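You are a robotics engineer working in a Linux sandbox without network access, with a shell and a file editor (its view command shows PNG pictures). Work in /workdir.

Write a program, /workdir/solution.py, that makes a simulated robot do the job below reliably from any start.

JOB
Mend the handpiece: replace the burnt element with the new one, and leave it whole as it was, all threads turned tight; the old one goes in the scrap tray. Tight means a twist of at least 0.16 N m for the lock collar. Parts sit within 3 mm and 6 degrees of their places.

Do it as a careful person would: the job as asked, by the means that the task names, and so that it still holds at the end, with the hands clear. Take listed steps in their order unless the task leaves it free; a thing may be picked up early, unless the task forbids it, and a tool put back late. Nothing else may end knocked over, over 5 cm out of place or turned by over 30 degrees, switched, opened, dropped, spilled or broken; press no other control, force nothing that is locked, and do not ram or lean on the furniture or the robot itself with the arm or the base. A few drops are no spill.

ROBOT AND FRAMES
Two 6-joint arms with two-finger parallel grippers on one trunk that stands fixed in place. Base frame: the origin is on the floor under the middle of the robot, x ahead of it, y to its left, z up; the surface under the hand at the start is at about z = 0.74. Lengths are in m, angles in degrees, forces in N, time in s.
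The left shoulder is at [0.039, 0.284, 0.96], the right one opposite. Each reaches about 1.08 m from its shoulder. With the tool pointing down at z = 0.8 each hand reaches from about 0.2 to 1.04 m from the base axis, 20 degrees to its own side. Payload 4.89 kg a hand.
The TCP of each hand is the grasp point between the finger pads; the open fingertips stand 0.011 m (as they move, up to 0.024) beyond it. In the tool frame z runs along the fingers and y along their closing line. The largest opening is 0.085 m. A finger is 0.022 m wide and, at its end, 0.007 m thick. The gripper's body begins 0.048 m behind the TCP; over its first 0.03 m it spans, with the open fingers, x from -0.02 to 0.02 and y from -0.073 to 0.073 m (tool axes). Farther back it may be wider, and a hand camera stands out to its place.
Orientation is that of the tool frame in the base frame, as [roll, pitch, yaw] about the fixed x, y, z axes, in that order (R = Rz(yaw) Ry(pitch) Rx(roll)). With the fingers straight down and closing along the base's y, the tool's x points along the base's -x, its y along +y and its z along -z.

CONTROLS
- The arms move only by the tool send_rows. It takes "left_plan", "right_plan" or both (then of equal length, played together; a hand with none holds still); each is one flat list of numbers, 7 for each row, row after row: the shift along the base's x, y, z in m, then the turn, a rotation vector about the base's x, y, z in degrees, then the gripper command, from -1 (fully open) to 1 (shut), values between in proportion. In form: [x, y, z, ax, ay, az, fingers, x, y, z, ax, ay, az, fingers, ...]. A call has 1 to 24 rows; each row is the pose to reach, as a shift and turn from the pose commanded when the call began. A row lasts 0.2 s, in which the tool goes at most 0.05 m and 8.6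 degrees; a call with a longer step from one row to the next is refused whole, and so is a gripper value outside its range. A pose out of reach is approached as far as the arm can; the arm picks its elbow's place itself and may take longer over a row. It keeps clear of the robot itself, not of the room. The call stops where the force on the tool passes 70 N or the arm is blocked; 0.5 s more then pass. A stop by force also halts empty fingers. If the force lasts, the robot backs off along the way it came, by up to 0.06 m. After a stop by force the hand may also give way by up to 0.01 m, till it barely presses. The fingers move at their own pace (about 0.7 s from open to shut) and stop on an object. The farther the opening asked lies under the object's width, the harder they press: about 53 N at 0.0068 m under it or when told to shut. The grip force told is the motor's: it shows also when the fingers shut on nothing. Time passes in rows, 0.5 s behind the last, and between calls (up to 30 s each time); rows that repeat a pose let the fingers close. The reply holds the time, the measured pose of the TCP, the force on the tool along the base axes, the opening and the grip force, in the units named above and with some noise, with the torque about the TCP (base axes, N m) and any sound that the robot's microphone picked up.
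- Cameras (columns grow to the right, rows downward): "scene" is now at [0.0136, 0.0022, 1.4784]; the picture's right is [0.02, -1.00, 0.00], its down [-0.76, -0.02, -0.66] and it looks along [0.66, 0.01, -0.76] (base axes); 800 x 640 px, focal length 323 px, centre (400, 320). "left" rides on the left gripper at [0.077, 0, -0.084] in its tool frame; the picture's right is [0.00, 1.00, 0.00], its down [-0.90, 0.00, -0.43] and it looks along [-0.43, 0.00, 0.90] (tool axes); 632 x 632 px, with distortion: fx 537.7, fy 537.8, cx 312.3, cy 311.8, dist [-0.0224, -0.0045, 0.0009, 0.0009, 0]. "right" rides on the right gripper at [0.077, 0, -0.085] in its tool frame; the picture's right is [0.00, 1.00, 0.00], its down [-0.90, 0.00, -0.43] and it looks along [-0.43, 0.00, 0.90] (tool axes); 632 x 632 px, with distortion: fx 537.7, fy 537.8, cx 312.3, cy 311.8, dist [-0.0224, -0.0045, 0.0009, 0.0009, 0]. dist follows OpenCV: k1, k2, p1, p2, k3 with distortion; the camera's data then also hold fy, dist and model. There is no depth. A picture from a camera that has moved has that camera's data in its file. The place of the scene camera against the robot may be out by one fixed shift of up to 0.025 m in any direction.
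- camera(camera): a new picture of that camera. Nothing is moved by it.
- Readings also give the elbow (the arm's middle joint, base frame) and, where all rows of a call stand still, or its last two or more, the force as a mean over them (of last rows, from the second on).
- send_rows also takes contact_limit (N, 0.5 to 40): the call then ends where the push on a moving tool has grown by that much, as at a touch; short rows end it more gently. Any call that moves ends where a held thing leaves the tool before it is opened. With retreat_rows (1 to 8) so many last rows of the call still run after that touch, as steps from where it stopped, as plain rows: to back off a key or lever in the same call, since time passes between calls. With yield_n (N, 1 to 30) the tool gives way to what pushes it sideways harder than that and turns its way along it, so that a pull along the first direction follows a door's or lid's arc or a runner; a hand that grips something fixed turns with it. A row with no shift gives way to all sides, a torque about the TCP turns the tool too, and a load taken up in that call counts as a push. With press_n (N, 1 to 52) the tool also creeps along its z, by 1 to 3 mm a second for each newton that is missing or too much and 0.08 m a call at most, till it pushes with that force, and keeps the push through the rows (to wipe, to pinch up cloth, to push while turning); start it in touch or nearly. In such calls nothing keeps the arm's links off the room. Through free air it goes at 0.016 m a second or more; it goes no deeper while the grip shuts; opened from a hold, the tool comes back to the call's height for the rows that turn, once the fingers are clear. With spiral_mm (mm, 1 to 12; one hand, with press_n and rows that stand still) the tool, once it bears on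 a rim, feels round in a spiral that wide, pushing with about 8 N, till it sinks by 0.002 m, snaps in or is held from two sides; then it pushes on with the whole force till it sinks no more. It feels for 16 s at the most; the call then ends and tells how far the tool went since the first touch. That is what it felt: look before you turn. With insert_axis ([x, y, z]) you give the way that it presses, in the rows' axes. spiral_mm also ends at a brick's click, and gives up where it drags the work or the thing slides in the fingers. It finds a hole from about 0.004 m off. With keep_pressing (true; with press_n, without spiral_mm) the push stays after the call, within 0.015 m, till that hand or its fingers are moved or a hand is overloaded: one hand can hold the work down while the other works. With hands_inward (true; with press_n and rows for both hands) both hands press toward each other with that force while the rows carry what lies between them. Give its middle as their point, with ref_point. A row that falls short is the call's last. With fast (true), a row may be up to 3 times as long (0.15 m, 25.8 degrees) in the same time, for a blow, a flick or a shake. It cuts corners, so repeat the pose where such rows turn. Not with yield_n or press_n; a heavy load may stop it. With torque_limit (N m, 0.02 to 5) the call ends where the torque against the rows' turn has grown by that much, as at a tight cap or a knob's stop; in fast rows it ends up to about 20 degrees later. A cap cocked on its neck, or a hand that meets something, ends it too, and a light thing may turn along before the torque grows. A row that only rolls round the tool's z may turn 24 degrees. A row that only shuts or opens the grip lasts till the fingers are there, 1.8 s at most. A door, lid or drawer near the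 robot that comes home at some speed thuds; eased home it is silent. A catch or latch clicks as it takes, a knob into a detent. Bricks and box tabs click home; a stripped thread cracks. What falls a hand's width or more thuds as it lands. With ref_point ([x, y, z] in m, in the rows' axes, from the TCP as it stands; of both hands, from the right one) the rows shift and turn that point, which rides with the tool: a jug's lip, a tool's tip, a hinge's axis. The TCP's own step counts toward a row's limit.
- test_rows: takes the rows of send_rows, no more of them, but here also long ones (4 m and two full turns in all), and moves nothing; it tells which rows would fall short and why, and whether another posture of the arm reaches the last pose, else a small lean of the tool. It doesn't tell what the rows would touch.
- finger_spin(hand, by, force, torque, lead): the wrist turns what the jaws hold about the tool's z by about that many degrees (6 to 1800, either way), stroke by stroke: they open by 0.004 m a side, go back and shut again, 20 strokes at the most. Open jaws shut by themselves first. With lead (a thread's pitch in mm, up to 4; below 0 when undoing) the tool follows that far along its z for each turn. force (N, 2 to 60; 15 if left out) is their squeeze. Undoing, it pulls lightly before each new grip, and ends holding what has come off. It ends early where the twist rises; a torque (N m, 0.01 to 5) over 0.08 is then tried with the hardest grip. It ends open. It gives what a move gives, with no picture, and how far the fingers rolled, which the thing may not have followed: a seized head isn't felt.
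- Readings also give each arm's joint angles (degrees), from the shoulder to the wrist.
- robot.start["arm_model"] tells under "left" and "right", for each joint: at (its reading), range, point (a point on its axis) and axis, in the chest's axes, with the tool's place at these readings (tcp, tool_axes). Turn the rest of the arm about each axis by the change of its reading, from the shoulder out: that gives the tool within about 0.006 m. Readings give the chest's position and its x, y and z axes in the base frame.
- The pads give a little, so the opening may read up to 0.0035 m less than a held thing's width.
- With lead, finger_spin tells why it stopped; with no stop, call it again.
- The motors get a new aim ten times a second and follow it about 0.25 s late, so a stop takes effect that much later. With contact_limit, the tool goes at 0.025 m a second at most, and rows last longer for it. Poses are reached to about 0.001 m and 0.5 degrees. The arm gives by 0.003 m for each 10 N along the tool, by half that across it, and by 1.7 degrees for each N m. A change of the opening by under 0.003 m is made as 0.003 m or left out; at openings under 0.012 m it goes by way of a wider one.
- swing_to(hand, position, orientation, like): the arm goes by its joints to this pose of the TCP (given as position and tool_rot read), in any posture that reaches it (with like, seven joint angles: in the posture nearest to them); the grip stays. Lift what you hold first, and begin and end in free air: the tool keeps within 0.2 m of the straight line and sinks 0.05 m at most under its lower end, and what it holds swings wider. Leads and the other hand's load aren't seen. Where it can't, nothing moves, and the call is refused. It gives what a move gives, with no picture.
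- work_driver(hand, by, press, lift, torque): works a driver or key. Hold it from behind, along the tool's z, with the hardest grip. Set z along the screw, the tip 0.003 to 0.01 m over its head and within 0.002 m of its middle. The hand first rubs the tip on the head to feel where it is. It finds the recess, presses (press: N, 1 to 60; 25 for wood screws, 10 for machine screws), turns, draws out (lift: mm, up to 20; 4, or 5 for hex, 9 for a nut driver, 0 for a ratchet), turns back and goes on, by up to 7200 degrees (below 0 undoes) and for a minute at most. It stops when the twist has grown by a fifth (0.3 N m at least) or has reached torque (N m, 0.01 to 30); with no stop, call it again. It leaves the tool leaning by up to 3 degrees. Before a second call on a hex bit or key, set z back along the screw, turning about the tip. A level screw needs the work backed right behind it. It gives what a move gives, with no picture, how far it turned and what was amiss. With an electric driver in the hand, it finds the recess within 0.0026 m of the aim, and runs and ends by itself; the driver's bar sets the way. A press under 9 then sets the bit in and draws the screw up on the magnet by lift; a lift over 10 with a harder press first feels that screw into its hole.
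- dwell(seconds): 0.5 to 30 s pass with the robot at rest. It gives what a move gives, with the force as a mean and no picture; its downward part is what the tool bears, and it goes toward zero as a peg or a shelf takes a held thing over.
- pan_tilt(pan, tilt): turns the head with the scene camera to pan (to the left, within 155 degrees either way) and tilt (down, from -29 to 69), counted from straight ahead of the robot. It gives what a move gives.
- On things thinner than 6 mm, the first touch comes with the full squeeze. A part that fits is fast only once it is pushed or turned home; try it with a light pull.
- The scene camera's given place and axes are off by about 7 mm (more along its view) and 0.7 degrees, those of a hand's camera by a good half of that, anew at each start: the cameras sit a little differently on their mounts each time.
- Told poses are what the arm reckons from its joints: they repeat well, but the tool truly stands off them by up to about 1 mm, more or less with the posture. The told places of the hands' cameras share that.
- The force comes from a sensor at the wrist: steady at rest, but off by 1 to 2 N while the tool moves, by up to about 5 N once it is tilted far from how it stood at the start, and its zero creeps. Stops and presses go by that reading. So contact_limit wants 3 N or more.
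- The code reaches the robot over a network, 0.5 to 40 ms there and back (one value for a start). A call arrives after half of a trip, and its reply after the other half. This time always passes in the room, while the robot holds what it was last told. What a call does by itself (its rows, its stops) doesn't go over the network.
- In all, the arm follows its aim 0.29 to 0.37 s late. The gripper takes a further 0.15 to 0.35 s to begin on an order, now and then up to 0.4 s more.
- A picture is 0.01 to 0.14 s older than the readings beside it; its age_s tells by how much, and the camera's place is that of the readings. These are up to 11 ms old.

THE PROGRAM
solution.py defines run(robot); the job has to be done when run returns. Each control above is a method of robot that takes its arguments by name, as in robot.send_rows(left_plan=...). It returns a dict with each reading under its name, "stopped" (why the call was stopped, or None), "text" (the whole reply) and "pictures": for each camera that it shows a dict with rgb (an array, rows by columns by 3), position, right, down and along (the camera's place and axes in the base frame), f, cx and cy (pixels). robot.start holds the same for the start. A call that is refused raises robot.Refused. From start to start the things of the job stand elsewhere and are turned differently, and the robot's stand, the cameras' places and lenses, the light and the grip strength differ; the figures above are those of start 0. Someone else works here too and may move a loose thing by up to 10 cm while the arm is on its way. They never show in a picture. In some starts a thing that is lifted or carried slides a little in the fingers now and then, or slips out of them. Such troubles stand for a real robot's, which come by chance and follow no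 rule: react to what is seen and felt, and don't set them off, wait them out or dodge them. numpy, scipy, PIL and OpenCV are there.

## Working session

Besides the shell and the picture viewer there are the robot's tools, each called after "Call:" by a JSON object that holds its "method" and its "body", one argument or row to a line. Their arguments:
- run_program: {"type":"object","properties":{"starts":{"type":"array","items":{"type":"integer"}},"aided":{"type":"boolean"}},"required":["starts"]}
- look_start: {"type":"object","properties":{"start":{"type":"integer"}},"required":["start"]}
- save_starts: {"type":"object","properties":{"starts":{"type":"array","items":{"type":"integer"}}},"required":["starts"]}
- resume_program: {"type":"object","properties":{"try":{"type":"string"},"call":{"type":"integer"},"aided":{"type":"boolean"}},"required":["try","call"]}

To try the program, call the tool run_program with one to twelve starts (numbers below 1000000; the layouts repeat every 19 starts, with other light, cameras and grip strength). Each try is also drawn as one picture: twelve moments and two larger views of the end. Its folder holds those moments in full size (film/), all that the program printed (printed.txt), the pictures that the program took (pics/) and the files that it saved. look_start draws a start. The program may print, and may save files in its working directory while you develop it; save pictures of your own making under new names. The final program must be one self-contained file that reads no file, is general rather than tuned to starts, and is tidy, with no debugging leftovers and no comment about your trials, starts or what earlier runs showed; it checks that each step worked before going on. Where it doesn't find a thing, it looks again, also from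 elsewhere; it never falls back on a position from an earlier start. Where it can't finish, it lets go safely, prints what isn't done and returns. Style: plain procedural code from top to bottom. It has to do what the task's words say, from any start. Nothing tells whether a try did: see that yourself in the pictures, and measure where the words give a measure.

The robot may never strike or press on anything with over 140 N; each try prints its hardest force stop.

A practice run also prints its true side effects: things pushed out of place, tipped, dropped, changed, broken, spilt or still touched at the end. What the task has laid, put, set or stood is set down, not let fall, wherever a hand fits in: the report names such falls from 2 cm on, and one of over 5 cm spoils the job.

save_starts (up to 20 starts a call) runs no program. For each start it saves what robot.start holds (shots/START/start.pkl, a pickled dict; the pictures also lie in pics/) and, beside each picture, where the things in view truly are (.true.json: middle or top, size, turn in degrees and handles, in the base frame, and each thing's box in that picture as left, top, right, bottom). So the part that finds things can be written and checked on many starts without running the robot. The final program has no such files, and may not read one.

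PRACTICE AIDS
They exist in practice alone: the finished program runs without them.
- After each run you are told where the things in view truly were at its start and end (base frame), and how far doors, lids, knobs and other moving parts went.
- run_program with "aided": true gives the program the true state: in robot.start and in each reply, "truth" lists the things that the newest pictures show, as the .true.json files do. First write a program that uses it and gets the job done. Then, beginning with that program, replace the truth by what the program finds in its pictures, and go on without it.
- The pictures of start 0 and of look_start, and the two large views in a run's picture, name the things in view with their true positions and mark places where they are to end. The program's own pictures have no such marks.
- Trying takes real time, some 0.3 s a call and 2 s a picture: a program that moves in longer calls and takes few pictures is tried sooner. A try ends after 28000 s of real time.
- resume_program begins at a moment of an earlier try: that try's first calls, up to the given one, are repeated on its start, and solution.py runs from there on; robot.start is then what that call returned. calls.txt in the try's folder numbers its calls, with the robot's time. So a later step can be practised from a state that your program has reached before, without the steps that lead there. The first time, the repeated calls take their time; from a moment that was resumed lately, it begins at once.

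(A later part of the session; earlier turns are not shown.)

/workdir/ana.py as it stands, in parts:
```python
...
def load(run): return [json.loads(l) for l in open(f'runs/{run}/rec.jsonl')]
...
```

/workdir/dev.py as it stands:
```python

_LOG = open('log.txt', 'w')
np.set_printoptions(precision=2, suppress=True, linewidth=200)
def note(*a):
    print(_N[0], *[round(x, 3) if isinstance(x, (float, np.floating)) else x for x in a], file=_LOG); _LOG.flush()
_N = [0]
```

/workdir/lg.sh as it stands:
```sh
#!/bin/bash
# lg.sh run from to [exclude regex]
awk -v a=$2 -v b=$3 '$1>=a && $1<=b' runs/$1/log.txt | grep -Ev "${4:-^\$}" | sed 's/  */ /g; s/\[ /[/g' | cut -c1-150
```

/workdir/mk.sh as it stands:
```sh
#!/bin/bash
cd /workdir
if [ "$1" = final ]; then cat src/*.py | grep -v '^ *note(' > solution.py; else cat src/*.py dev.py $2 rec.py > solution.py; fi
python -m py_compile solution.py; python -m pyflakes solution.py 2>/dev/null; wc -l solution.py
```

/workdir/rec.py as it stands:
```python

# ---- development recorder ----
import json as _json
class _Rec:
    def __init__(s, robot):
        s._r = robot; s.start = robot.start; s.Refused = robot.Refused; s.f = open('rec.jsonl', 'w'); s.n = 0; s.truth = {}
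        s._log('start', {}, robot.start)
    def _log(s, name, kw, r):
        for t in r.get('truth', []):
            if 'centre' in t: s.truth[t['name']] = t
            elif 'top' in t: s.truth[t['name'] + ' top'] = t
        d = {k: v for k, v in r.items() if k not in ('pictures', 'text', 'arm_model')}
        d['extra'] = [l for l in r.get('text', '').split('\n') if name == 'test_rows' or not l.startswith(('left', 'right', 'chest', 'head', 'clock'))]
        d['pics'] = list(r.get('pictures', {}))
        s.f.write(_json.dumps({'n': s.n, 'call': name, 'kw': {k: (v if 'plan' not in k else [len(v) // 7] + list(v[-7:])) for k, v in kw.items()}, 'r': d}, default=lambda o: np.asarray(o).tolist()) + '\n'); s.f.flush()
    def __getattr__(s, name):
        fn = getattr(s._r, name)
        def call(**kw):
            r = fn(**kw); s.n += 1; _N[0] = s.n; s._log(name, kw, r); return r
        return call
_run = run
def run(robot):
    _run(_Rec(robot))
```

```bash
cd /workdir && sed -n 50,361p src/b_vision.py
```

```text
def at_height(point, height):
    return np.append(point[:2], height)


def peak_of(grid, values):
    return grid.reshape(-1, 3)[values.argmax()]


def radius_of(name):
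    return max(radius for _, radius in SHAPES[name]["rims"]) * MM


def extent_of(name, foot, axis):
    """The heights of a part's lowest and highest points."""
    slant = np.hypot(axis[0], axis[1])
    heights = [foot[2] + (z * axis[2] + side * r * slant) * MM for z, r in SHAPES[name]["rims"] for side in (1, -1)]
    return min(heights), max(heights)


def rest_poses(name):
    """The ways in which a part can rest on a level surface, each as its axis and the height of its foot."""
    hull = ConvexHull([(side * r, z) for z, r in SHAPES[name]["rims"] for side in (1, -1)])
    return [(turn_about(UP, heading) @ [outward, 0, -along], -offset * MM)
            for outward, along, offset in hull.equations if outward > -0.01
            for heading in (range(0, 360, 6) if outward > 0.01 else [0])]


def leaning_poses(name):
    """Ways in which a part may lean on something, each as its axis and the height of its foot."""
    step, steepest = (8, 42) if PARTS[name]["length"] > 0.045 else (15, 15)
    axes = [turn_about(UP, heading) @ turn_about([0, 1, 0], angle) @ UP
            for angle in range(steepest, 181 - steepest, step)
            for heading in np.arange(0, 360, step / np.sin(np.radians(angle)))]
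    return [(axis, -extent_of(name, np.zeros(3), axis)[0]) for axis in axes]


def stacked(names):
    """The shape of the handle with these parts in their places."""
    cones, rims = list(SHAPES["handle"]["cones"]), list(SHAPES["handle"]["rims"])
    for name in names:
        seat = PARTS[name]["seat"] / MM
        cones += [(z0 + seat, z1 + seat, r0, r1) for z0, z1, r0, r1 in SHAPES[name]["cones"]]
        rims += [(z + seat, r) for z, r in SHAPES[name]["rims"]]
    return {"cones": cones, "rims": rims}


# ---------------------------------------------------------------- pictures

def make_view(picture, tcp=None, tool=None, opening=None):
    """A picture with its camera, and with the hand's pose if it rides on the hand."""
    rgb = np.asarray(picture["rgb"], np.float32)
    return {"rgb": cv2.GaussianBlur(rgb, (0, 0), 0.8),
            "eye": np.array(picture["position"], float),
            "axes": np.column_stack([picture["right"], picture["down"], picture["along"]]),
            "focal": np.array([picture["f"], picture.get("fy", picture["f"])]),
            "centre": np.array([picture["cx"], picture["cy"]]),
            "dist": picture.get("dist", np.zeros(5)),
            "tcp": tcp, "tool": tool, "opening": opening}


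def halved(view):
    """The view at half its size, for coarse searches."""
    small = {key: value for key, value in view.items() if key != "edges"}
    small.update(rgb=view["rgb"][::2, ::2].copy(), focal=view["focal"] / 2, centre=view["centre"] / 2)
    return small


def camera_pose(view, mount):
    """The camera's place and axes, corrected by the error of its mount (shift, rotation vector)."""
    return view["eye"] + view["axes"] @ mount[:3], view["axes"] @ Rotation.from_rotvec(mount[3:]).as_matrix()


def project(view, mount, points):
    eye, axes = camera_pose(view, mount)
    local = (points - eye) @ axes
    depth = np.maximum(local[..., 2], 1e-3)
    x, y = np.clip(local[..., 0] / depth, -1.8, 1.8), np.clip(local[..., 1] / depth, -1.8, 1.8)
    k1, k2, p1, p2, k3 = view["dist"]
    rr = np.minimum(x * x + y * y, 1.5)
    radial = 1 + rr * (k1 + rr * (k2 + rr * k3))
    bent = np.stack([x * radial + 2 * p1 * x * y + p2 * (rr + 2 * x * x),
                     y * radial + 2 * p2 * x * y + p1 * (rr + 2 * y * y)], -1)
    return bent * view["focal"] + view["centre"]


def in_sight(view, mount, points):
    """Which points lie inside the picture and not behind the fingers."""
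    pixels = project(view, mount, points)
    rows, columns = view["rgb"].shape[:2]
    seen = (pixels > 3).all(-1) & (pixels < [columns - 4, rows - 4]).all(-1)
    if view["tcp"] is None:
        return seen
    start = (points - view["tcp"]) @ view["tool"]
    ray = (camera_pose(view, mount)[0] - view["tcp"]) @ view["tool"] - start + 1e-9
    inner, tip = view["opening"] / 2 - 0.0004, tip_length(view["opening"]) + 0.001
    for side in (1, -1):
        for half_width, outer, end in ((0.012, 0.016, tip), (0.021, 0.05, tip - 0.036)):
            a = (np.array([-half_width, side * inner, -0.08]) - start) / ray
            b = (np.array([half_width, side * (inner + outer), end]) - start) / ray
            seen &= np.maximum(np.minimum(a, b).max(-1), 0) > np.maximum(a, b).min(-1)
    return seen


def sample(image, pixels):
    """The image's values at these pixels (any array of column, row pairs)."""
    grid = pixels.reshape(pixels.shape[0], -1, 2).astype(np.float32)
    values = cv2.remap(image, grid, None, cv2.INTER_LINEAR, borderMode=cv2.BORDER_REPLICATE)
    return values.reshape(pixels.shape[:-1] + image.shape[2:])


# ---------------------------------------------------------------- fitting round parts to pictures

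def hidden_by(cones, points, eye):
    """Which points the solid hides from the eye (all in the solid's own frame)."""
    ray = eye - points
    ray[:, 2] += 1e-9
    hidden = np.zeros(len(points), bool)
    for z0, z1, r0, r1 in cones:
        slope = (r1 - r0) / (z1 - z0)
        a, b = (z0 + 0.05 - points[:, 2]) / ray[:, 2], (z1 - 0.05 - points[:, 2]) / ray[:, 2]
        enter, leave = np.maximum(np.minimum(a, b), 0), np.minimum(np.maximum(a, b), 1)
        radius, growth = r0 - 0.05 + slope * (points[:, 2] - z0), slope * ray[:, 2]
        qa = (ray[:, :2] ** 2).sum(1) - growth ** 2
        qb = (ray[:, :2] * points[:, :2]).sum(1) - radius * growth
        qc = (points[:, :2] ** 2).sum(1) - radius ** 2
        for t in (enter, leave, np.clip(-qb / (qa + 1e-9), enter, leave)):
            hidden |= (enter < leave) & (qa * t * t + 2 * qb * t + qc < 0)
    return hidden


def outline(shape, eye, spacing=1.2):
    """Points and directions of the edges of a round shape as seen from the eye, in the shape's frame."""
    eye = eye / MM
    distance, bearing = np.hypot(eye[0], eye[1]) + 1e-9, np.arctan2(eye[1], eye[0])
    points, directions = [], []
    for z, r in shape["rims"]:
        a = bearing + np.linspace(0, 2 * np.pi, int(2 * np.pi * r / spacing), endpoint=False)
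        points.append(np.column_stack([r * np.cos(a), r * np.sin(a), z + 0 * a]))
        directions.append(np.column_stack([-np.sin(a), np.cos(a), 0 * a]))
    for z0, z1, r0, r1 in shape["cones"]:
        grazing = (r0 + (r1 - r0) / (z1 - z0) * (eye[2] - z0)) / distance
        count = int((z1 - z0) / spacing)
        if abs(grazing) < 1 and count:
            for a in bearing + np.arccos(grazing) * np.array([1, -1]):
                low = np.array([r0 * np.cos(a), r0 * np.sin(a), z0])
                high = np.array([r1 * np.cos(a), r1 * np.sin(a), z1])
                points.append(low + np.outer((np.arange(count) + 0.5) / count, high - low))
                directions.append(np.tile(unit(high - low), (count, 1)))
    points, directions = np.vstack(points), np.vstack(directions)
    seen = ~hidden_by(shape["cones"] + shape.get("covers", []), points, eye)
    return points[seen] * MM, directions[seen]


def outline_in(view, mount, shape, foot, frame, spacing=1.2):
    """The edge points that a view shows: in the shape's frame, as pixels, and their normals in the picture."""
    local, directions = outline(shape, (camera_pose(view, mount)[0] - foot) @ frame, spacing)
    points = foot + local @ frame.T
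    seen = in_sight(view, mount, points)
    pixels = project(view, mount, points[seen])
    along = project(view, mount, points[seen] + 1e-4 * directions[seen] @ frame.T) - pixels
    along /= np.linalg.norm(along, axis=1, keepdims=True) + 1e-12
    return local[seen], pixels, along[:, ::-1] * [1, -1]


def nearest_edges(view, pixels, normals, reach):
    """For each pixel the offset along its normal of the best edge within reach, and that edge's contrast."""
    steps = np.arange(-reach - 1, reach + 1.01, 0.5)
    line = pixels[:, None] + steps[:, None] * normals[:, None]
    along = (normals[:, ::-1] * [1, -1])[:, None]
    colour = sum(sample(view["rgb"], line + k * along) for k in (-1.5, 0, 1.5)) / 3
    contrast = np.linalg.norm(colour[:, 2:] - colour[:, :-2], axis=2)
    contrast /= np.sqrt((colour.mean((1, 2))[:, None] + 20) / 150)
    left, middle, right = contrast[:, :-2], contrast[:, 1:-1], contrast[:, 2:]
    merit = np.sqrt(middle) * (middle >= left) * (middle >= right) * np.exp(-(steps[2:-2] / reach) ** 2)
    row, best = np.arange(len(pixels)), merit.argmax(1)
    left, middle, right = left[row, best], middle[row, best], right[row, best]
    between = np.clip(0.25 * (right - left) / (2 * middle - left - right + 1e-6), -0.25, 0.25)
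    return steps[2:-2][best] + between, middle * (merit[row, best] > 0)


def fit(views, shape, posed, spread, reaches=(6, 4, 2.5, 2)):
    """Adjusts some numbers until the shape's edges lie on those of the pictures.

    posed(numbers) gives the shape's foot and frame and the camera's mount; spread tells how far each number
    is likely to be from zero. Returns the numbers and the share of the outline that met an edge.
    """
    spread = np.array(spread, float)
    numbers, share = np.zeros(len(spread)), 0.0
    for reach in reaches:
        foot, frame, mount = posed(numbers)
        matches = []
        for view in views:
            local, pixels, normals = outline_in(view, mount, shape, foot, frame)
            if len(local):
                offset, contrast = nearest_edges(view, pixels, normals, reach)
                matches.append((view, local, normals, (pixels * normals).sum(1) + offset, contrast))
        if not matches:
            return numbers, 0.0

        def misses(trial):
            foot, frame, mount = posed(trial)
            return np.concatenate([(project(view, mount, foot + local @ frame.T) * normals).sum(1) - edge
                                   for view, local, normals, edge, _ in matches])

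        trust = np.clip((np.concatenate([match[4] for match in matches]) - 2.5) / 6, 0, 1)
        for _ in range(4):
            miss = misses(numbers)
            slopes = np.column_stack([(misses(numbers + step) - miss) / 1e-3 for step in np.diag(spread) * 1e-3])
            weighted = slopes.T * (trust / (1 + (miss / (0.25 * reach)) ** 2) ** 2)
            numbers -= spread * np.linalg.solve(weighted @ slopes + np.eye(len(spread)),
                                                weighted @ miss + numbers / spread)
        share = float(np.mean(np.minimum(2 * trust, 1) * (np.abs(misses(numbers)) < 1.0)))
    return numbers, share


def edge_maps(view):
    """For eight directions, how clearly an edge runs across that direction near each pixel (0 to 1)."""
    if "edges" not in view:
        rgb = cv2.GaussianBlur(view["rgb"], (0, 0), 0.7)
        scale = 0.25 / np.sqrt((rgb.mean(2) + 20) / 150)
        gx, gy = cv2.Sobel(rgb, cv2.CV_32F, 1, 0), cv2.Sobel(rgb, cv2.CV_32F, 0, 1)
        xx, xy, yy = (gx * gx).sum(2), (gx * gy).sum(2), (gy * gy).sum(2)
        contrast, direction = np.sqrt(xx + yy) * scale, np.arctan2(2 * xy, xx - yy) / 2
        crest = contrast / (cv2.dilate(contrast, np.ones((5, 5))) + 1e-6)
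        strength = np.clip((contrast - 2) / 6, 0, 1) * crest ** 2
        maps = [strength * np.cos(direction - k * np.pi / 8) ** 8 for k in range(8)]
        view["edges"] = np.stack([cv2.GaussianBlur(cv2.dilate(m, np.ones((3, 3))), (0, 0), 1) for m in maps])
    return view["edges"]


def scan(views, mount, shape, foot, frame, reach, step=0.001):
    """Slides the shape level around a place. Returns the best match with the pictures' edges and its foot."""
    tiles = int(np.ceil(reach / 0.016))
    half = reach / tiles
    line = np.arange(-half, half + step / 2, step)
    shifts = np.array([[x, y, 0] for x in line for y in line])
    best = (0.0, foot)
    for i in range(tiles):
        for j in range(tiles):
            centre = foot + [(2 * i + 1) * half - reach, (2 * j + 1) * half - reach, 0]
            total, count = np.zeros(len(shifts)), 10
            for view in views:
                local, pixels, normals = outline_in(view, mount, shape, centre, frame, 2.0)
                if not len(local):
                    continue
                maps = edge_maps(view)
                middle = centre + frame @ local.mean(0)
                moved = project(view, mount, middle + shifts) - project(view, mount, middle)
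                columns = np.clip(np.rint(pixels[:, 0] + moved[:, :1]).astype(int), 0, maps.shape[2] - 1)
                rows = np.clip(np.rint(pixels[:, 1] + moved[:, 1:]).astype(int), 0, maps.shape[1] - 1)
                ways = np.rint(np.arctan2(normals[:, 1], normals[:, 0]) * 8 / np.pi).astype(int) % 8
                total += (maps[ways, rows, columns] - 0.5 * maps[(ways + 4) % 8, rows, columns]).sum(1)
                count += len(local)
            if total.max() / count > best[0]:
                best = (total.max() / count, centre + shifts[total.argmax()])
    return best


def solve_mount(views, shape, foot):
    """The error of the hand camera's mount and the shape's place, from views all round it.

    Returns the mount, the shape's foot and the share of its outline that met an edge.
    """
    plain = np.zeros(6)
    marks = np.array([[0.015, 0, 0.13], [-0.015, 0, 0.13], [0, 0.01, 0.21], [0, -0.01, 0.21]])
    seen = []
    for view in views:
        place = max((scan([view], plain, shape, foot + lift * UP, LEVEL, 0.016) for lift in (-0.005, 0, 0.005)),
                    key=lambda found: found[0])[1]
        shift, _ = fit([view], shape, lambda x: (place + x, LEVEL, plain), [0.003] * 3)
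        seen.append(project(view, plain, place + shift + marks))
    spread = np.array([0.01, 0.01, 0.002] + [0.004] * 3 + [0.008] * 3)

    def misses(x):
        errors = [project(view, x[3:], foot + x[:3] + marks) - pixels for view, pixels in zip(views, seen)]
        return np.concatenate([np.ravel(errors), x / spread])

    rough = least_squares(misses, np.zeros(9), x_scale=spread, loss="soft_l1").x
    fine, share = fit(views, shape, lambda x: (foot + (rough + x)[:3], LEVEL, (rough + x)[3:]), spread,
                      (4, 3, 2, 2, 1.5))
    return (rough + fine)[3:], foot + (rough + fine)[:3], share


def settle(views, mount, name, foot, axis, doubt):
    """Fits a loose part from a near pose whose height is known to within doubt. Returns share, foot and axis."""
    frame, half = frame_along(axis), PARTS[name]["length"] / 2
    spread = [0.003, 0.003, doubt] + [1e-6 if abs(axis[2]) > 0.995 else 0.1] * 2

    def posed(x):
        turned = frame @ Rotation.from_rotvec([x[3], x[4], 0]).as_matrix()
        return foot + x[:3] + half * (axis - turned[:, 2]), turned, mount

    numbers, share = fit(views, SHAPES[name], posed, spread, (5, 3, 2, 2))
    found, turned, _ = posed(numbers)
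    return share, found, turned[:, 2]


def best_pose(views, mount, name, spot, poses):
    """Tries a part in these poses near a spot, on the table and a little higher. Returns share, foot and axis."""
    coarse, guesses = [halved(view) for view in views], []
    for supports in ((0, TRAY_FLOOR), (0.01, 0.014, 0.018)):
        for axis, height in poses:
            foot = at_height(spot - axis * PARTS[name]["length"] / 2, spot[2] + np.mean(supports) + height)
            score, foot = scan(coarse, mount, SHAPES[name], foot, frame_along(axis), 0.03, 0.0015)
            guesses.append((score, axis, [at_height(foot, spot[2] + support + height) for support in supports]))
    found = []
    for _, axis, feet in sorted(guesses, key=lambda guess: -guess[0])[:8]:
        _, foot = max((scan(views, mount, SHAPES[name], foot, frame_along(axis), 0.005, 0.0007) for foot in feet),
                      key=lambda match: match[0])
        found.append(settle(views, mount, name, foot, axis, 0.003))
    return max(found, key=lambda pose: pose[0])
```

```bash
cd /workdir && python - <<'E'
import cv2,numpy as np,glob,json
ims=[]
L=[('040_start216',442),('040_start216',507),('040_start220',438),('040_start220',504),('040_start220',606),('040_start220',671)]
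for r in ('040_start215','040_start221'):
    for f in glob.glob(f'runs/{r}/pics/*_right.json'):
        if 1.027<json.load(open(f))['position'][2]<1.033: L.append((r,int(f.split('/')[-1][:3])))
for r,n in L:
    im=cv2.imread(f'runs/{r}/pics/{n}_right.png')[::-1,::-1][60:340,220:420]; im=cv2.resize(im,None,fx=1.6,fy=1.6); cv2.putText(im,f'{r[-3:]} {n}',(5,440),0,0.6,(255,255,0),2); ims.append(im)
cv2.imwrite('v/a.png',np.vstack([np.hstack(ims[:4]),np.hstack(ims[4:8])]))
E
```

```text
(no output)
```

View /workdir/v/a.png

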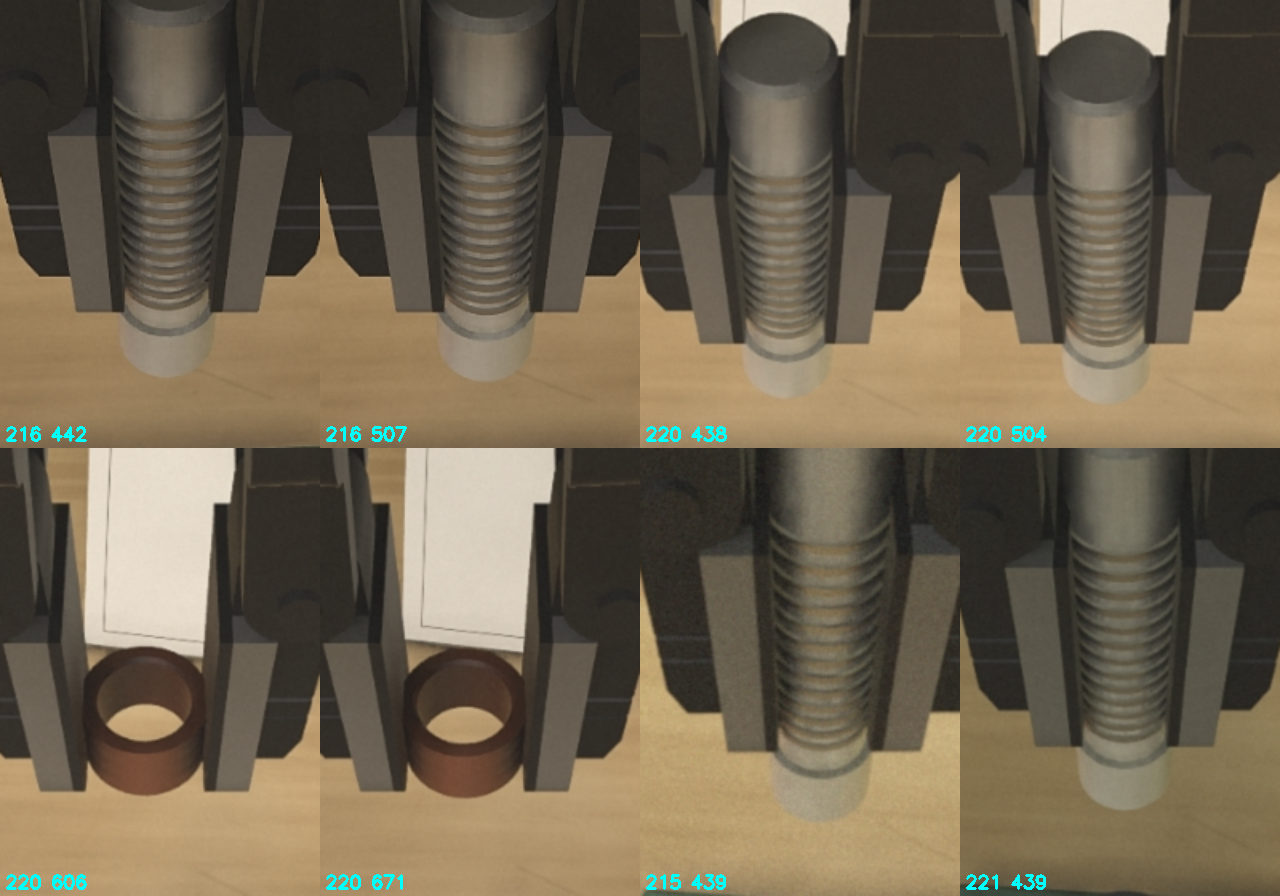

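Call:
{"method": "run_program", "body": {
  "starts": [213,216,220,43,46,21,106,47],
  "aided": true
}}

```text
start 213: the program ran to its end; ended at 1482 s after 883 calls; force stops 0; side effects: none; picture: runs/041_start213/film.png
truly, at the start (base frame, m): steel barrel middle [0.566, -0.125, 0.902], turned -89.0 degrees; new element middle [0.563, -0.286, 0.779], turned -105.0 degrees; lock collar middle [0.566, -0.125, 0.865], turned -89.0 degrees; air nozzle middle [0.566, -0.125, 0.948], turned -89.0 degrees; scrap tray top [0.546, 0.088, 0.744], turned -104.0 degrees; scrap tray middle [0.546, 0.088, 0.754], turned -104.0 degrees
truly, at the end (base frame, m): steel barrel middle [0.566, -0.124, 0.902], turned -93.0 degrees; lock collar middle [0.566, -0.125, 0.865], turned 61.0 degrees; air nozzle middle [0.566, -0.124, 0.948], turned -89.0 degrees; burnt element middle [0.538, 0.091, 0.751], turned -29.0 degrees; scrap tray top [0.546, 0.088, 0.744], turned -104.0 degrees; clamped handle middle [0.566, -0.125, 0.802], turned -89.0 degrees; spares tray middle [0.581, -0.343, 0.75], turned -105.0 degrees
Trouble: the collar is not in the fingers.
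Trouble: the barrel is not in the fingers.
The handpiece is mended.

start 216: the program ran to its end; ended at 1780 s after 1048 calls; force stops 0; side effects: none; picture: runs/041_start216/film.png
truly, at the start (base frame, m): steel barrel middle [0.571, -0.133, 0.902], turned -87.0 degrees; new element middle [0.561, -0.291, 0.779], turned -74.0 degrees; lock collar middle [0.571, -0.133, 0.865], turned -87.0 degrees; air nozzle middle [0.571, -0.133, 0.948], turned -87.0 degrees; scrap tray top [0.558, 0.05, 0.744], turned -91.0 degrees; spares tray middle [0.606, -0.331, 0.75], turned -74.0 degrees; handpiece leaflet middle [0.891, -0.319, 0.873], turned -91.0 degrees; scrap tray middle [0.558, 0.05, 0.754], turned -91.0 degrees; grey barrel plug middle [0.542, -0.602, 0.745], turned 93.0 degrees; clamped handle middle [0.571, -0.133, 0.802], turned -87.0 degrees; red banana plug middle [0.539, -0.622, 0.745], turned 93.0 degrees
truly, at the end (base frame, m): steel barrel middle [0.571, -0.133, 0.902], turned 80.0 degrees; lock collar middle [0.571, -0.133, 0.865], turned 39.0 degrees; air nozzle middle [0.571, -0.132, 0.949], turned -87.0 degrees; burnt element middle [0.551, 0.052, 0.751], turned -15.0 degrees; scrap tray top [0.558, 0.05, 0.744], turned -91.0 degrees; clamped handle middle [0.571, -0.133, 0.802], turned -87.0 degrees; spares tray middle [0.606, -0.331, 0.75], turned -74.0 degrees
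Trouble: the barrel is not in the fingers.
Trouble: the sleeve is not in the fingers.
Trouble: the new element is not in the fingers.
Trouble: the barrel is not in the fingers.
The handpiece is mended.

start 220: the program ran to its end; ended at 2446 s after 1450 calls; force stops 0; side effects: heater nozzle on the floor; picture: runs/041_start220/film.png
truly, at the start (base frame, m): steel barrel middle [0.537, -0.101, 0.902], turned -92.0 degrees; new element middle [0.5, -0.227, 0.779], turned -86.0 degrees; lock collar middle [0.537, -0.101, 0.865], turned -92.0 degrees; air nozzle middle [0.537, -0.101, 0.948], turned -92.0 degrees; scrap tray top [0.518, 0.102, 0.744], turned -106.0 degrees; handpiece leaflet middle [0.824, -0.289, 0.873], turned -98.0 degrees; spares tray middle [0.535, -0.275, 0.75], turned -86.0 degrees; scrap tray middle [0.518, 0.102, 0.754], turned -106.0 degrees; grey test lead middle [0.663, -0.573, 0.742]; red test lead middle [0.663, -0.593, 0.742]; grey barrel plug middle [0.474, -0.568, 0.745], turned 88.0 degrees; yellow test lead middle [0.662, -0.613, 0.742]; red banana plug middle [0.469, -0.588, 0.745], turned 88.0 degrees
truly, at the end (base frame, m): guide ring middle [0.537, -0.101, 0.92], turned -87.0 degrees; steel barrel middle [0.537, -0.101, 0.902], turned -93.0 degrees; new element middle [0.537, -0.101, 0.889], turned 59.0 degrees; lock collar middle [0.537, -0.101, 0.865], turned 29.0 degrees; burnt element middle [0.513, 0.104, 0.752], turned -29.0 degrees; scrap tray top [0.518, 0.102, 0.744], turned -106.0 degrees; clamped handle middle [0.537, -0.101, 0.802], turned -92.0 degrees; spares tray middle [0.535, -0.275, 0.75], turned -86.0 degrees
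Trouble: the new element is not in the fingers.
Trouble: the sleeve is not in the fingers.
Trouble: the ring is not in the fingers.
Trouble: the nozzle is not in the fingers.
Trouble: the nozzle is not in the fingers.
Trouble: the nozzle is not in the fingers.
Trouble: the nozzle is not in the fingers.
Trouble: the nozzle is not in the fingers.
Trouble: the nozzle is not in the fingers.
Not done: rebuilding the handpiece with the new element; the last look at the scrap tray.

start 43: the program ran to its end; ended at 2015 s after 1223 calls; force stops 0; side effects: none; picture: runs/041_start43/film.png
truly, at the start (base frame, m): steel barrel middle [0.563, -0.035, 0.902], turned -86.0 degrees; new element middle [0.529, -0.198, 0.779], turned -68.0 degrees; lock collar middle [0.563, -0.035, 0.865], turned -86.0 degrees; air nozzle middle [0.563, -0.035, 0.948], turned -86.0 degrees; scrap tray top [0.564, 0.185, 0.744], turned -88.0 degrees; scrap tray middle [0.564, 0.185, 0.754], turned -88.0 degrees; spares tray middle [0.578, -0.233, 0.75], turned -68.0 degrees; handpiece leaflet middle [0.864, -0.213, 0.873], turned -73.0 degrees; clamped handle middle [0.563, -0.035, 0.802], turned -86.0 degrees
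truly, at the end (base frame, m): steel barrel middle [0.564, -0.035, 0.902], turned -82.0 degrees; lock collar middle [0.563, -0.035, 0.865], turned 47.0 degrees; air nozzle middle [0.564, -0.035, 0.949], turned -99.0 degrees; burnt element middle [0.569, 0.186, 0.752], turned -165.0 degrees; scrap tray top [0.564, 0.185, 0.744], turned -88.0 degrees; clamped handle middle [0.563, -0.035, 0.802], turned -86.0 degrees; spares tray middle [0.578, -0.233, 0.75], turned -68.0 degrees
Trouble: the nozzle is not in the fingers.
Trouble: the new element is not in the fingers.
Trouble: the collar is not in the fingers.
Trouble: the collar is not in the fingers.
Trouble: the nozzle is not where it was.
The handpiece is mended.

start 46: the program ran to its end; ended at 1899 s after 1204 calls; force stops 0; side effects: none; picture: runs/041_start46/film.png
truly, at the start (base frame, m): steel barrel middle [0.601, 0.062, 0.902], turned -83.0 degrees; new element middle [0.586, -0.112, 0.779], turned -107.0 degrees; lock collar middle [0.601, 0.062, 0.865], turned -83.0 degrees; air nozzle middle [0.601, 0.062, 0.948], turned -83.0 degrees; scrap tray top [0.577, 0.237, 0.744], turned -99.0 degrees; scrap tray middle [0.577, 0.237, 0.754], turned -99.0 degrees
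truly, at the end (base frame, m): steel barrel middle [0.601, 0.062, 0.902], turned -135.0 degrees; lock collar middle [0.601, 0.062, 0.865], turned 17.0 degrees; air nozzle middle [0.601, 0.062, 0.948], turned -82.0 degrees; burnt element middle [0.575, 0.238, 0.752], turned 179.0 degrees; scrap tray top [0.577, 0.237, 0.744], turned -99.0 degrees; clamped handle middle [0.601, 0.062, 0.802], turned -83.0 degrees; spares tray middle [0.603, -0.169, 0.75], turned -107.0 degrees
Trouble: the barrel is not in the fingers.
Trouble: the new element is not in the fingers.
Trouble: the ring is not in the fingers.
Trouble: the collar is not in the fingers.
Trouble: the collar is not in the fingers.
The handpiece is mended.

start 21: the program ran to its end; ended at 1797 s after 1051 calls; force stops 0; side effects: none; picture: runs/041_start21/film.png
truly, at the start (base frame, m): steel barrel middle [0.569, -0.097, 0.902], turned -87.0 degrees; new element middle [0.565, -0.231, 0.779], turned -105.0 degrees; lock collar middle [0.569, -0.097, 0.865], turned -87.0 degrees; air nozzle middle [0.569, -0.097, 0.948], turned -87.0 degrees; scrap tray top [0.534, 0.094, 0.744], turned -67.0 degrees; clamped handle middle [0.569, -0.097, 0.802], turned -87.0 degrees; scrap tray middle [0.534, 0.094, 0.754], turned -67.0 degrees; spares tray middle [0.583, -0.287, 0.75], turned -105.0 degrees
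truly, at the end (base frame, m): steel barrel middle [0.569, -0.096, 0.902], turned -173.0 degrees; lock collar middle [0.569, -0.097, 0.865], turned 46.0 degrees; air nozzle middle [0.57, -0.096, 0.948], turned -78.0 degrees; burnt element middle [0.533, 0.094, 0.752], turned -135.0 degrees; scrap tray top [0.534, 0.094, 0.744], turned -67.0 degrees; clamped handle middle [0.569, -0.097, 0.802], turned -87.0 degrees; spares tray middle [0.583, -0.287, 0.75], turned -105.0 degrees
Trouble: the ring is not in the fingers.
Trouble: the barrel is not in the fingers.
Trouble: the collar is not in the fingers.
The handpiece is mended.

start 106: the program ran to its end; ended at 2245 s after 1334 calls; force stops 0; side effects: none; picture: runs/041_start106/film.png
truly, at the start (base frame, m): steel barrel middle [0.537, -0.101, 0.902], turned -92.0 degrees; new element middle [0.5, -0.227, 0.779], turned -86.0 degrees; lock collar middle [0.537, -0.101, 0.865], turned -92.0 degrees; air nozzle middle [0.537, -0.101, 0.948], turned -92.0 degrees; scrap tray top [0.518, 0.102, 0.744], turned -106.0 degrees; scrap tray middle [0.518, 0.102, 0.754], turned -106.0 degrees; clamped handle middle [0.537, -0.101, 0.802], turned -92.0 degrees; spares tray middle [0.535, -0.275, 0.75], turned -86.0 degrees; screen cloth middle [0.558, 0.398, 0.761], its own corners [[0.661, 0.403, 0.746], [0.623, 0.424, 0.741], [0.475, 0.469, 0.741], [0.569, 0.294, 0.747]], 24% lying open
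truly, at the end (base frame, m): steel barrel middle [0.538, -0.101, 0.902], turned 40.0 degrees; lock collar middle [0.537, -0.101, 0.865], turned 33.0 degrees; air nozzle middle [0.541, -0.101, 0.953], turned -91.0 degrees; burnt element middle [0.517, 0.101, 0.752], turned -30.0 degrees; scrap tray top [0.518, 0.102, 0.744], turned -106.0 degrees; clamped handle middle [0.537, -0.101, 0.802], turned -92.0 degrees; spares tray middle [0.535, -0.277, 0.75], turned -86.0 degrees
Trouble: the barrel is not in the fingers.
Trouble: the ring is not in the fingers.
Trouble: the new element is not in the fingers.
Trouble: the barrel is not in the fingers.
Trouble: the barrel is not in the fingers.
Trouble: the barrel is not in the fingers.
Trouble: the barrel is not in the fingers.
Trouble: the barrel is not in the fingers.
Trouble: the nozzle does not sit in its place.
Not done: rebuilding the handpiece with the new element; the last look at the scrap tray.

start 47: the program ran to its end; ended at 1670 s after 999 calls; force stops 0; side effects: none; picture: runs/041_start47/film.png
truly, at the start (base frame, m): steel barrel middle [0.558, -0.015, 0.902], turned -93.0 degrees; new element middle [0.504, -0.184, 0.779], turned -103.0 degrees; lock collar middle [0.558, -0.015, 0.865], turned -93.0 degrees; air nozzle middle [0.558, -0.015, 0.948], turned -93.0 degrees; scrap tray top [0.583, 0.201, 0.744], turned -108.0 degrees; spares tray middle [0.523, -0.24, 0.75], turned -103.0 degrees; scrap tray middle [0.583, 0.201, 0.754], turned -108.0 degrees
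truly, at the end (base frame, m): steel barrel middle [0.558, -0.015, 0.902], turned -96.0 degrees; lock collar middle [0.558, -0.015, 0.865], turned 39.0 degrees; air nozzle middle [0.558, -0.015, 0.948], turned -93.0 degrees; burnt element middle [0.576, 0.2, 0.751], turned -180.0 degrees; scrap tray top [0.583, 0.201, 0.744], turned -108.0 degrees; clamped handle middle [0.558, -0.015, 0.802], turned -93.0 degrees; spares tray middle [0.523, -0.24, 0.75], turned -103.0 degrees
Trouble: the barrel is not in the fingers.
Trouble: the new element is not in the fingers.
Trouble: the sleeve is not in the fingers.
The handpiece is mended.
```

```bash
cd /workdir && ./mk.sh final && cp -r src old/src_041
for r in runs/041_*; do echo -n "$(basename $r) "; grep -o 'MB [0-9]* [0-9]*' $r/log.txt | awk '{if($2>a)a=$2; if($3>b)b=$3} END{print a, int(b/1024)}'; grep -E ' hold ' $r/log.txt | sed 's/ MB.*//' | awk '{printf "%s %.2f/%.0f ",substr($3,1,3),$(NF-1),$NF}'; echo; grep -E ' (tight|stiff) ' $r/log.txt | tr '\n' ' '; echo; done; for s in 106 220; do grep -E 'DROP|STOCK|TROUBLE' runs/041_start$s/log.txt | sed 's/ MB.*//; s/  */ /g' | head -21 | cut -c1-130 | tail -$([ $s = 106 ] && echo 12 || echo 21) | head -12; done
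```

```text
1479 solution.py
041_start106 232 155
new 0.42/-1 sle 0.51/0 rin 0.57/-1 bar 0.69/-1 col 0.71/0 noz 0.39/-2 
1245 stiff 1061.9 1255 tight -0.02 [0.18 0.2  0.22 0.24 0.25 0.31] 
041_start21 231 152
new 0.37/-1 sle 0.55/-0 rin 0.75/-0 bar 0.80/0 col 0.69/1 noz 0.94/0 
939 stiff 1061.3 951 tight -0.03 [0.11 0.14 0.16 0.18 0.21 0.22 0.25 0.28] 
041_start213 229 158
new 0.46/1 sle 0.39/-0 rin 0.77/0 bar 0.68/-0 col 0.72/0 noz 0.92/0 
769 stiff 1067.7 783 tight -0.01 [0.13 0.15 0.18 0.21 0.21 0.23 0.25 0.24 0.83] 
041_start216 230 144
new 0.44/-1 sle 0.47/0 rin 0.75/0 bar 0.72/-1 col 0.70/1 noz 0.95/0 
940 stiff 1070.1 949 tight 0.04 [0.19 0.22 0.26 0.25] 
041_start220 229 143
new 0.52/-1 sle 0.63/0 rin 0.74/-0 bar 0.62/-1 col 0.60/0 
948 stiff 1064.0 956 tight 0.03 [0.19 0.21 0.25 0.25] 
041_start43 234 150
new 0.34/-0 sle 0.49/-0 rin 0.47/0 bar 0.47/21 col 0.53/1 noz 0.88/2 
967 stiff 1063.8 977 tight -0.02 [0.17 0.16 0.19 0.22 0.22 0.28] 
041_start46 230 153
new 0.38/-2 sle 0.50/-0 rin 0.69/-0 bar 0.74/-0 col 0.65/1 noz 0.77/0 
1087 stiff 1063.1 1098 tight 0.03 [0.13 0.16 0.17 0.2  0.21 0.25 0.28] 
041_start47 229 149
new 0.41/-2 sle 0.58/1 rin 0.71/0 bar 0.62/-1 col 0.62/0 noz 0.92/0 
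889 stiff 1064.4 896 tight -0.09 [0.28 0.27] 
499 STOCK new element missing [] true [ 17.17 -101.28 12.2 ] 91 believed [ 17.29 -102.17 11.2 ] 91
753 TROUBLE the barrel is not in the fingers
805 STOCK barrel missing [] true [-87.83 116.72 13.2 ] 92 believed [-87.27 115.97 12.13] 92
839 TROUBLE the barrel is not in the fingers
875 STOCK barrel missing [] true [-87.83 116.72 13.2 ] 92 believed [-87.72 116.34 12.81] 92
909 TROUBLE the barrel is not in the fingers
945 STOCK barrel missing [] true [-87.83 116.72 13.2 ] 92 believed [-87.98 116.58 12.5 ] 92
979 TROUBLE the barrel is not in the fingers
1015 STOCK barrel missing [] true [-87.83 116.72 13.2 ] 92 believed [-87.79 116.66 12.26] 92
1049 TROUBLE the barrel is not in the fingers
1085 STOCK barrel missing [] true [-87.83 119.72 13.2 ] 92 believed [-87.3 119.01 12.78] 92
1330 TROUBLE the nozzle does not sit in its place
393 DROP ('new element', 1) [-20.32 -89.77 206.02]
394 TROUBLE the new element is not in the fingers
461 STOCK new element missing [] true [-64.64 -84.48 8. ] 91 believed [-65.24 -84.67 7.73] 91
584 DROP ('sleeve', 1) [-169.44 182.65 176.57]
585 TROUBLE the sleeve is not in the fingers
620 STOCK sleeve missing [] true [-185.64 224.52 10. ] 90 believed [-185.81 223.95 9.75] 89
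740 TROUBLE the ring is not in the fingers
775 STOCK ring missing [] true [-233.64 -164.48 6. ] 0 believed [-233.63 -164.07 5.95] 0
1004 DROP ('nozzle', 1) [-170. 0.39 166.92]
1005 TROUBLE the nozzle is not in the fingers
1040 STOCK nozzle missing [] true [-140.64 33.52 11. ] 109 believed [-140.67 33.19 10.55] 109
1113 TROUBLE the nozzle is not in the fingers
```

```bash
cd /workdir && cat > tq.py <<'E'
import glob,json,sys,numpy as np
for r in sorted(sum([glob.glob(g) for g in sys.argv[1:]],[])):
    log=[l for l in open(r+'/log.txt')]
    s=[int(l.split()[0]) for l in log if ' stiff ' in l]; t=[int(l.split()[0]) for l in log if ' tight ' in l]
    if not t: continue
    L=[json.loads(l) for l in open(r+'/rec.jsonl')]
    print(r[5:].replace('_start',':'),' '.join(('*' if c['r']['right_finger_force']>5 and L[c['n']-1]['r']['right_finger_force']<5 else '')+str(round(c['r']['right_torque'][2]*100)) for c in L[s[-1]:t[-1]+2]), [c['r']['heard'] for c in L[s[-1]-3:t[-1]+2] if c['r'].get('heard')] or '')
E
python tq.py 'runs/041_*' 'runs/037_*' 'runs/033_*'; python ana.py 041_start106 749 753 | cut -c1-170; ./lg.sh 041_start106 740 1125 'peak|follow|found|spot|tray|STOCK' | head -20; ./lg.sh 041_start106 1285 1331 'peak'; python ana.py 041_start106 1293 1306 nozzle | grep -v test_r | sed 's/ F\[[^]]*\]//' | cut -c1-200 | sed -n '1p;4,12p'
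```

```text
033:106 -3 -6 -6 -3 *-8 14 14 20 -2 
033:107 -1 -2 -2 -2 -2 *-9 18 21 1 
033:110 0 1 2 1 *1 19 21 22 23 29 1 
033:21 1 -1 -4 -1 *-1 14 17 19 20 21 25 28 0 
033:28 1 0 1 2 *-9 17 19 3 
033:3 0 -1 -1 2 *2 15 18 19 23 23 27 32 2 
033:35 3 3 2 2 *3 25 28 28 2 
037:28 1 -1 -1 2 *-3 19 19 21 24 0 
037:41 2 2 2 2 *3 20 21 25 28 29 3 
037:42 1 -1 0 0 *4 19 21 22 24 27 29 32 2 
037:43 -4 -5 -4 -2 *-2 10 11 14 15 17 21 25 -2 
037:44 -2 -2 -3 -2 *-4 14 16 18 18 23 26 -2 
037:45 1 -1 -1 -1 1 *3 20 22 24 27 28 30 1 
037:46 0 1 2 0 *0 20 22 25 27 2 
041:106 -1 -3 -2 0 *-2 16 18 20 22 23 29 0 
041:21 -4 -2 -4 -3 *-3 8 11 13 15 18 19 22 25 0 
041:213 -6 -7 -7 -7 -6 *-1 12 14 17 20 20 22 24 23 82 -7 
041:216 2 1 0 -3 2 *4 23 26 30 29 2 
041:220 4 0 4 4 *3 22 24 28 28 1 
041:43 -3 -2 -4 -2 *-2 15 14 17 20 20 26 -3 
041:46 1 0 0 1 *3 16 19 20 23 24 28 31 1 
041:47 1 1 0 1 -1 *-9 19 18 0 
749 send_r r7(-0.1,-0.1,-167.2|0) t1218 [0.4229,0.026,0.818] [-179.5,-29.9,-22.9] F[0.8,1.5,2.0] Tz-0.15 o35.4 g0 
750 send_r r2(-0.1,-0.1,-13.3|-0) t1219 [0.4226,0.0259,0.8045] [-179.5,-29.9,-22.9] F[0.2,1.6,1.6] Tz-0.14 o35.4 g0 
751 send_r r14(0.0,0.0,-31.5|0) conta=4 t1222 [0.4226,0.0258,0.7734] [-179.5,-29.9,-22.9] F[0.7,1.2,1.7] Tz-0.12 o35.4 g0 
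752 send_r r8(0.0,0.0,-6.0|0) conta=4 t1225 [0.4225,0.026,0.767] [-179.5,-29.9,-22.9] F[1.1,1.3,1.6] Tz-0.13 o35.4 g0 
753 send_r r6(0.0,0.0,0.0|0) t1227 [0.4224,0.026,0.767] [-179.5,-29.9,-22.9] F[1.1,1.4,1.5] Tz-0.14 o27.5 g52 
746 choice 13.2 [(157, -30)] 0
753 grip barrel 27.5 51.7 [1.1, 1.4, 1.5]
753 TROUBLE the barrel is not in the fingers
832 choice 13.193 [(157, -30)] 0
839 grip barrel 27.5 51.1 [0.6, 0.2, 4.1]
839 TROUBLE the barrel is not in the fingers
902 choice 13.189 [(157, -30)] 0
909 grip barrel 27.5 51.8 [0.4, 0.6, 1.4]
909 TROUBLE the barrel is not in the fingers
972 choice 13.21 [(157, -30)] 0
979 grip barrel 27.5 51.6 [0.3, 0.8, 2.3]
979 TROUBLE the barrel is not in the fingers
1042 choice 13.212 [(157, -30)] 0
1049 grip barrel 27.5 51.1 [0.3, 0.4, 2.1]
1049 TROUBLE the barrel is not in the fingers
1112 choice 11.268 [(-23, -45)] 0
1119 grip barrel 22.8 24.4 [-1.0, -0.3, -3.3]
1121 choice 0.018 [(-30, 48)] 0
1292 spot nozzle 0.696 [367.15 -101.55 738.86] [0. 0. 1.]
1293 choice 0.0 [(0, 0)] 0
1299 grip nozzle 26.9 24.9 [0.1, -0.8, 0.2]
1303 hold nozzle 0.389 -1.756 MB 232 131580
1306 lowered nozzle [0.74 0.45 6.66] [0.0, -0.4, 0.5]
1329 pressed nozzle 8.0 4.2 40.1 1
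1330 TROUBLE the nozzle does not sit in its place
1294 send_r r6(0.0,0.0,144.1|0) t2176 [0.3662,-0.1016,0.9991] [-179.9,0.2,-179.7] Tz-0.02 o38.8 g0  <nozz [0.367,-0.101,0.76] y-91.0 t0>
1297 send_r r19(0.0,0.0,-44.9|0) conta=4 t2184 [0.3674,-0.1011,0.7697] [-179.9,0.2,179.8] Tz0.0 o38.8 g0  <nozz [0.367,-0.101,0.76] y-91.0 t0>
1298 send_r r8(0.0,0.0,-6.0|0) conta=4 t2186 [0.3669,-0.1009,0.7641] [-179.9,0.2,179.8] Tz-0.02 o38.8 g0  <nozz [0.367,-0.101,0.76] y-91.0 t0>
1299 send_r r6(0.0,0.0,0.0|0) t2189 [0.3676,-0.101,0.764] [-179.9,0.2,179.8] Tz-0.02 o26.9 g25  <nozz [0.368,-0.101,0.76] y-91.0 t1>
1300 send_r r5(0.0,0.0,30.0|0) t2190 [0.367,-0.1011,0.7935] [-179.9,-0.3,179.8] Tz-0.01 o26.9 g25  <nozz [0.368,-0.101,0.79] y-91.0 t0>
1301 send_r r12(0.0,0.0,206.2|0) t2193 [0.3673,-0.1018,0.9999] [-179.9,-0.3,179.8] Tz-0.04 o26.9 g25  <nozz [0.368,-0.102,0.996] y-91.0 t0>
1302 send_r r11(192.2,-0.3,-0.0|0) t2196 [0.5594,-0.1015,0.9999] [-179.9,0.1,179.8] Tz-0.02 o26.9 g25  <nozz [0.56,-0.101,0.996] y-91.0 t0>
1303 camera camer=right  <nozz [0.56,-0.101,0.996] y-91.0 t0>
1304 send_r r2(-22.0,-0.1,0.0|0) t2198 [0.5377,-0.1015,1.0006] [-180.0,0.1,179.8] Tz-0.02 o26.9 g25  <nozz [0.538,-0.102,0.996] y-91.0 t0>
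1305 send_r r2(-0.1,-0.1,-20.2|0) t2198 [0.5376,-0.1015,0.9798] [-179.9,0.1,-179.7] Tz-0.02 o26.9 g26  <nozz [0.538,-0.101,0.976] y-91.0 t0>
```

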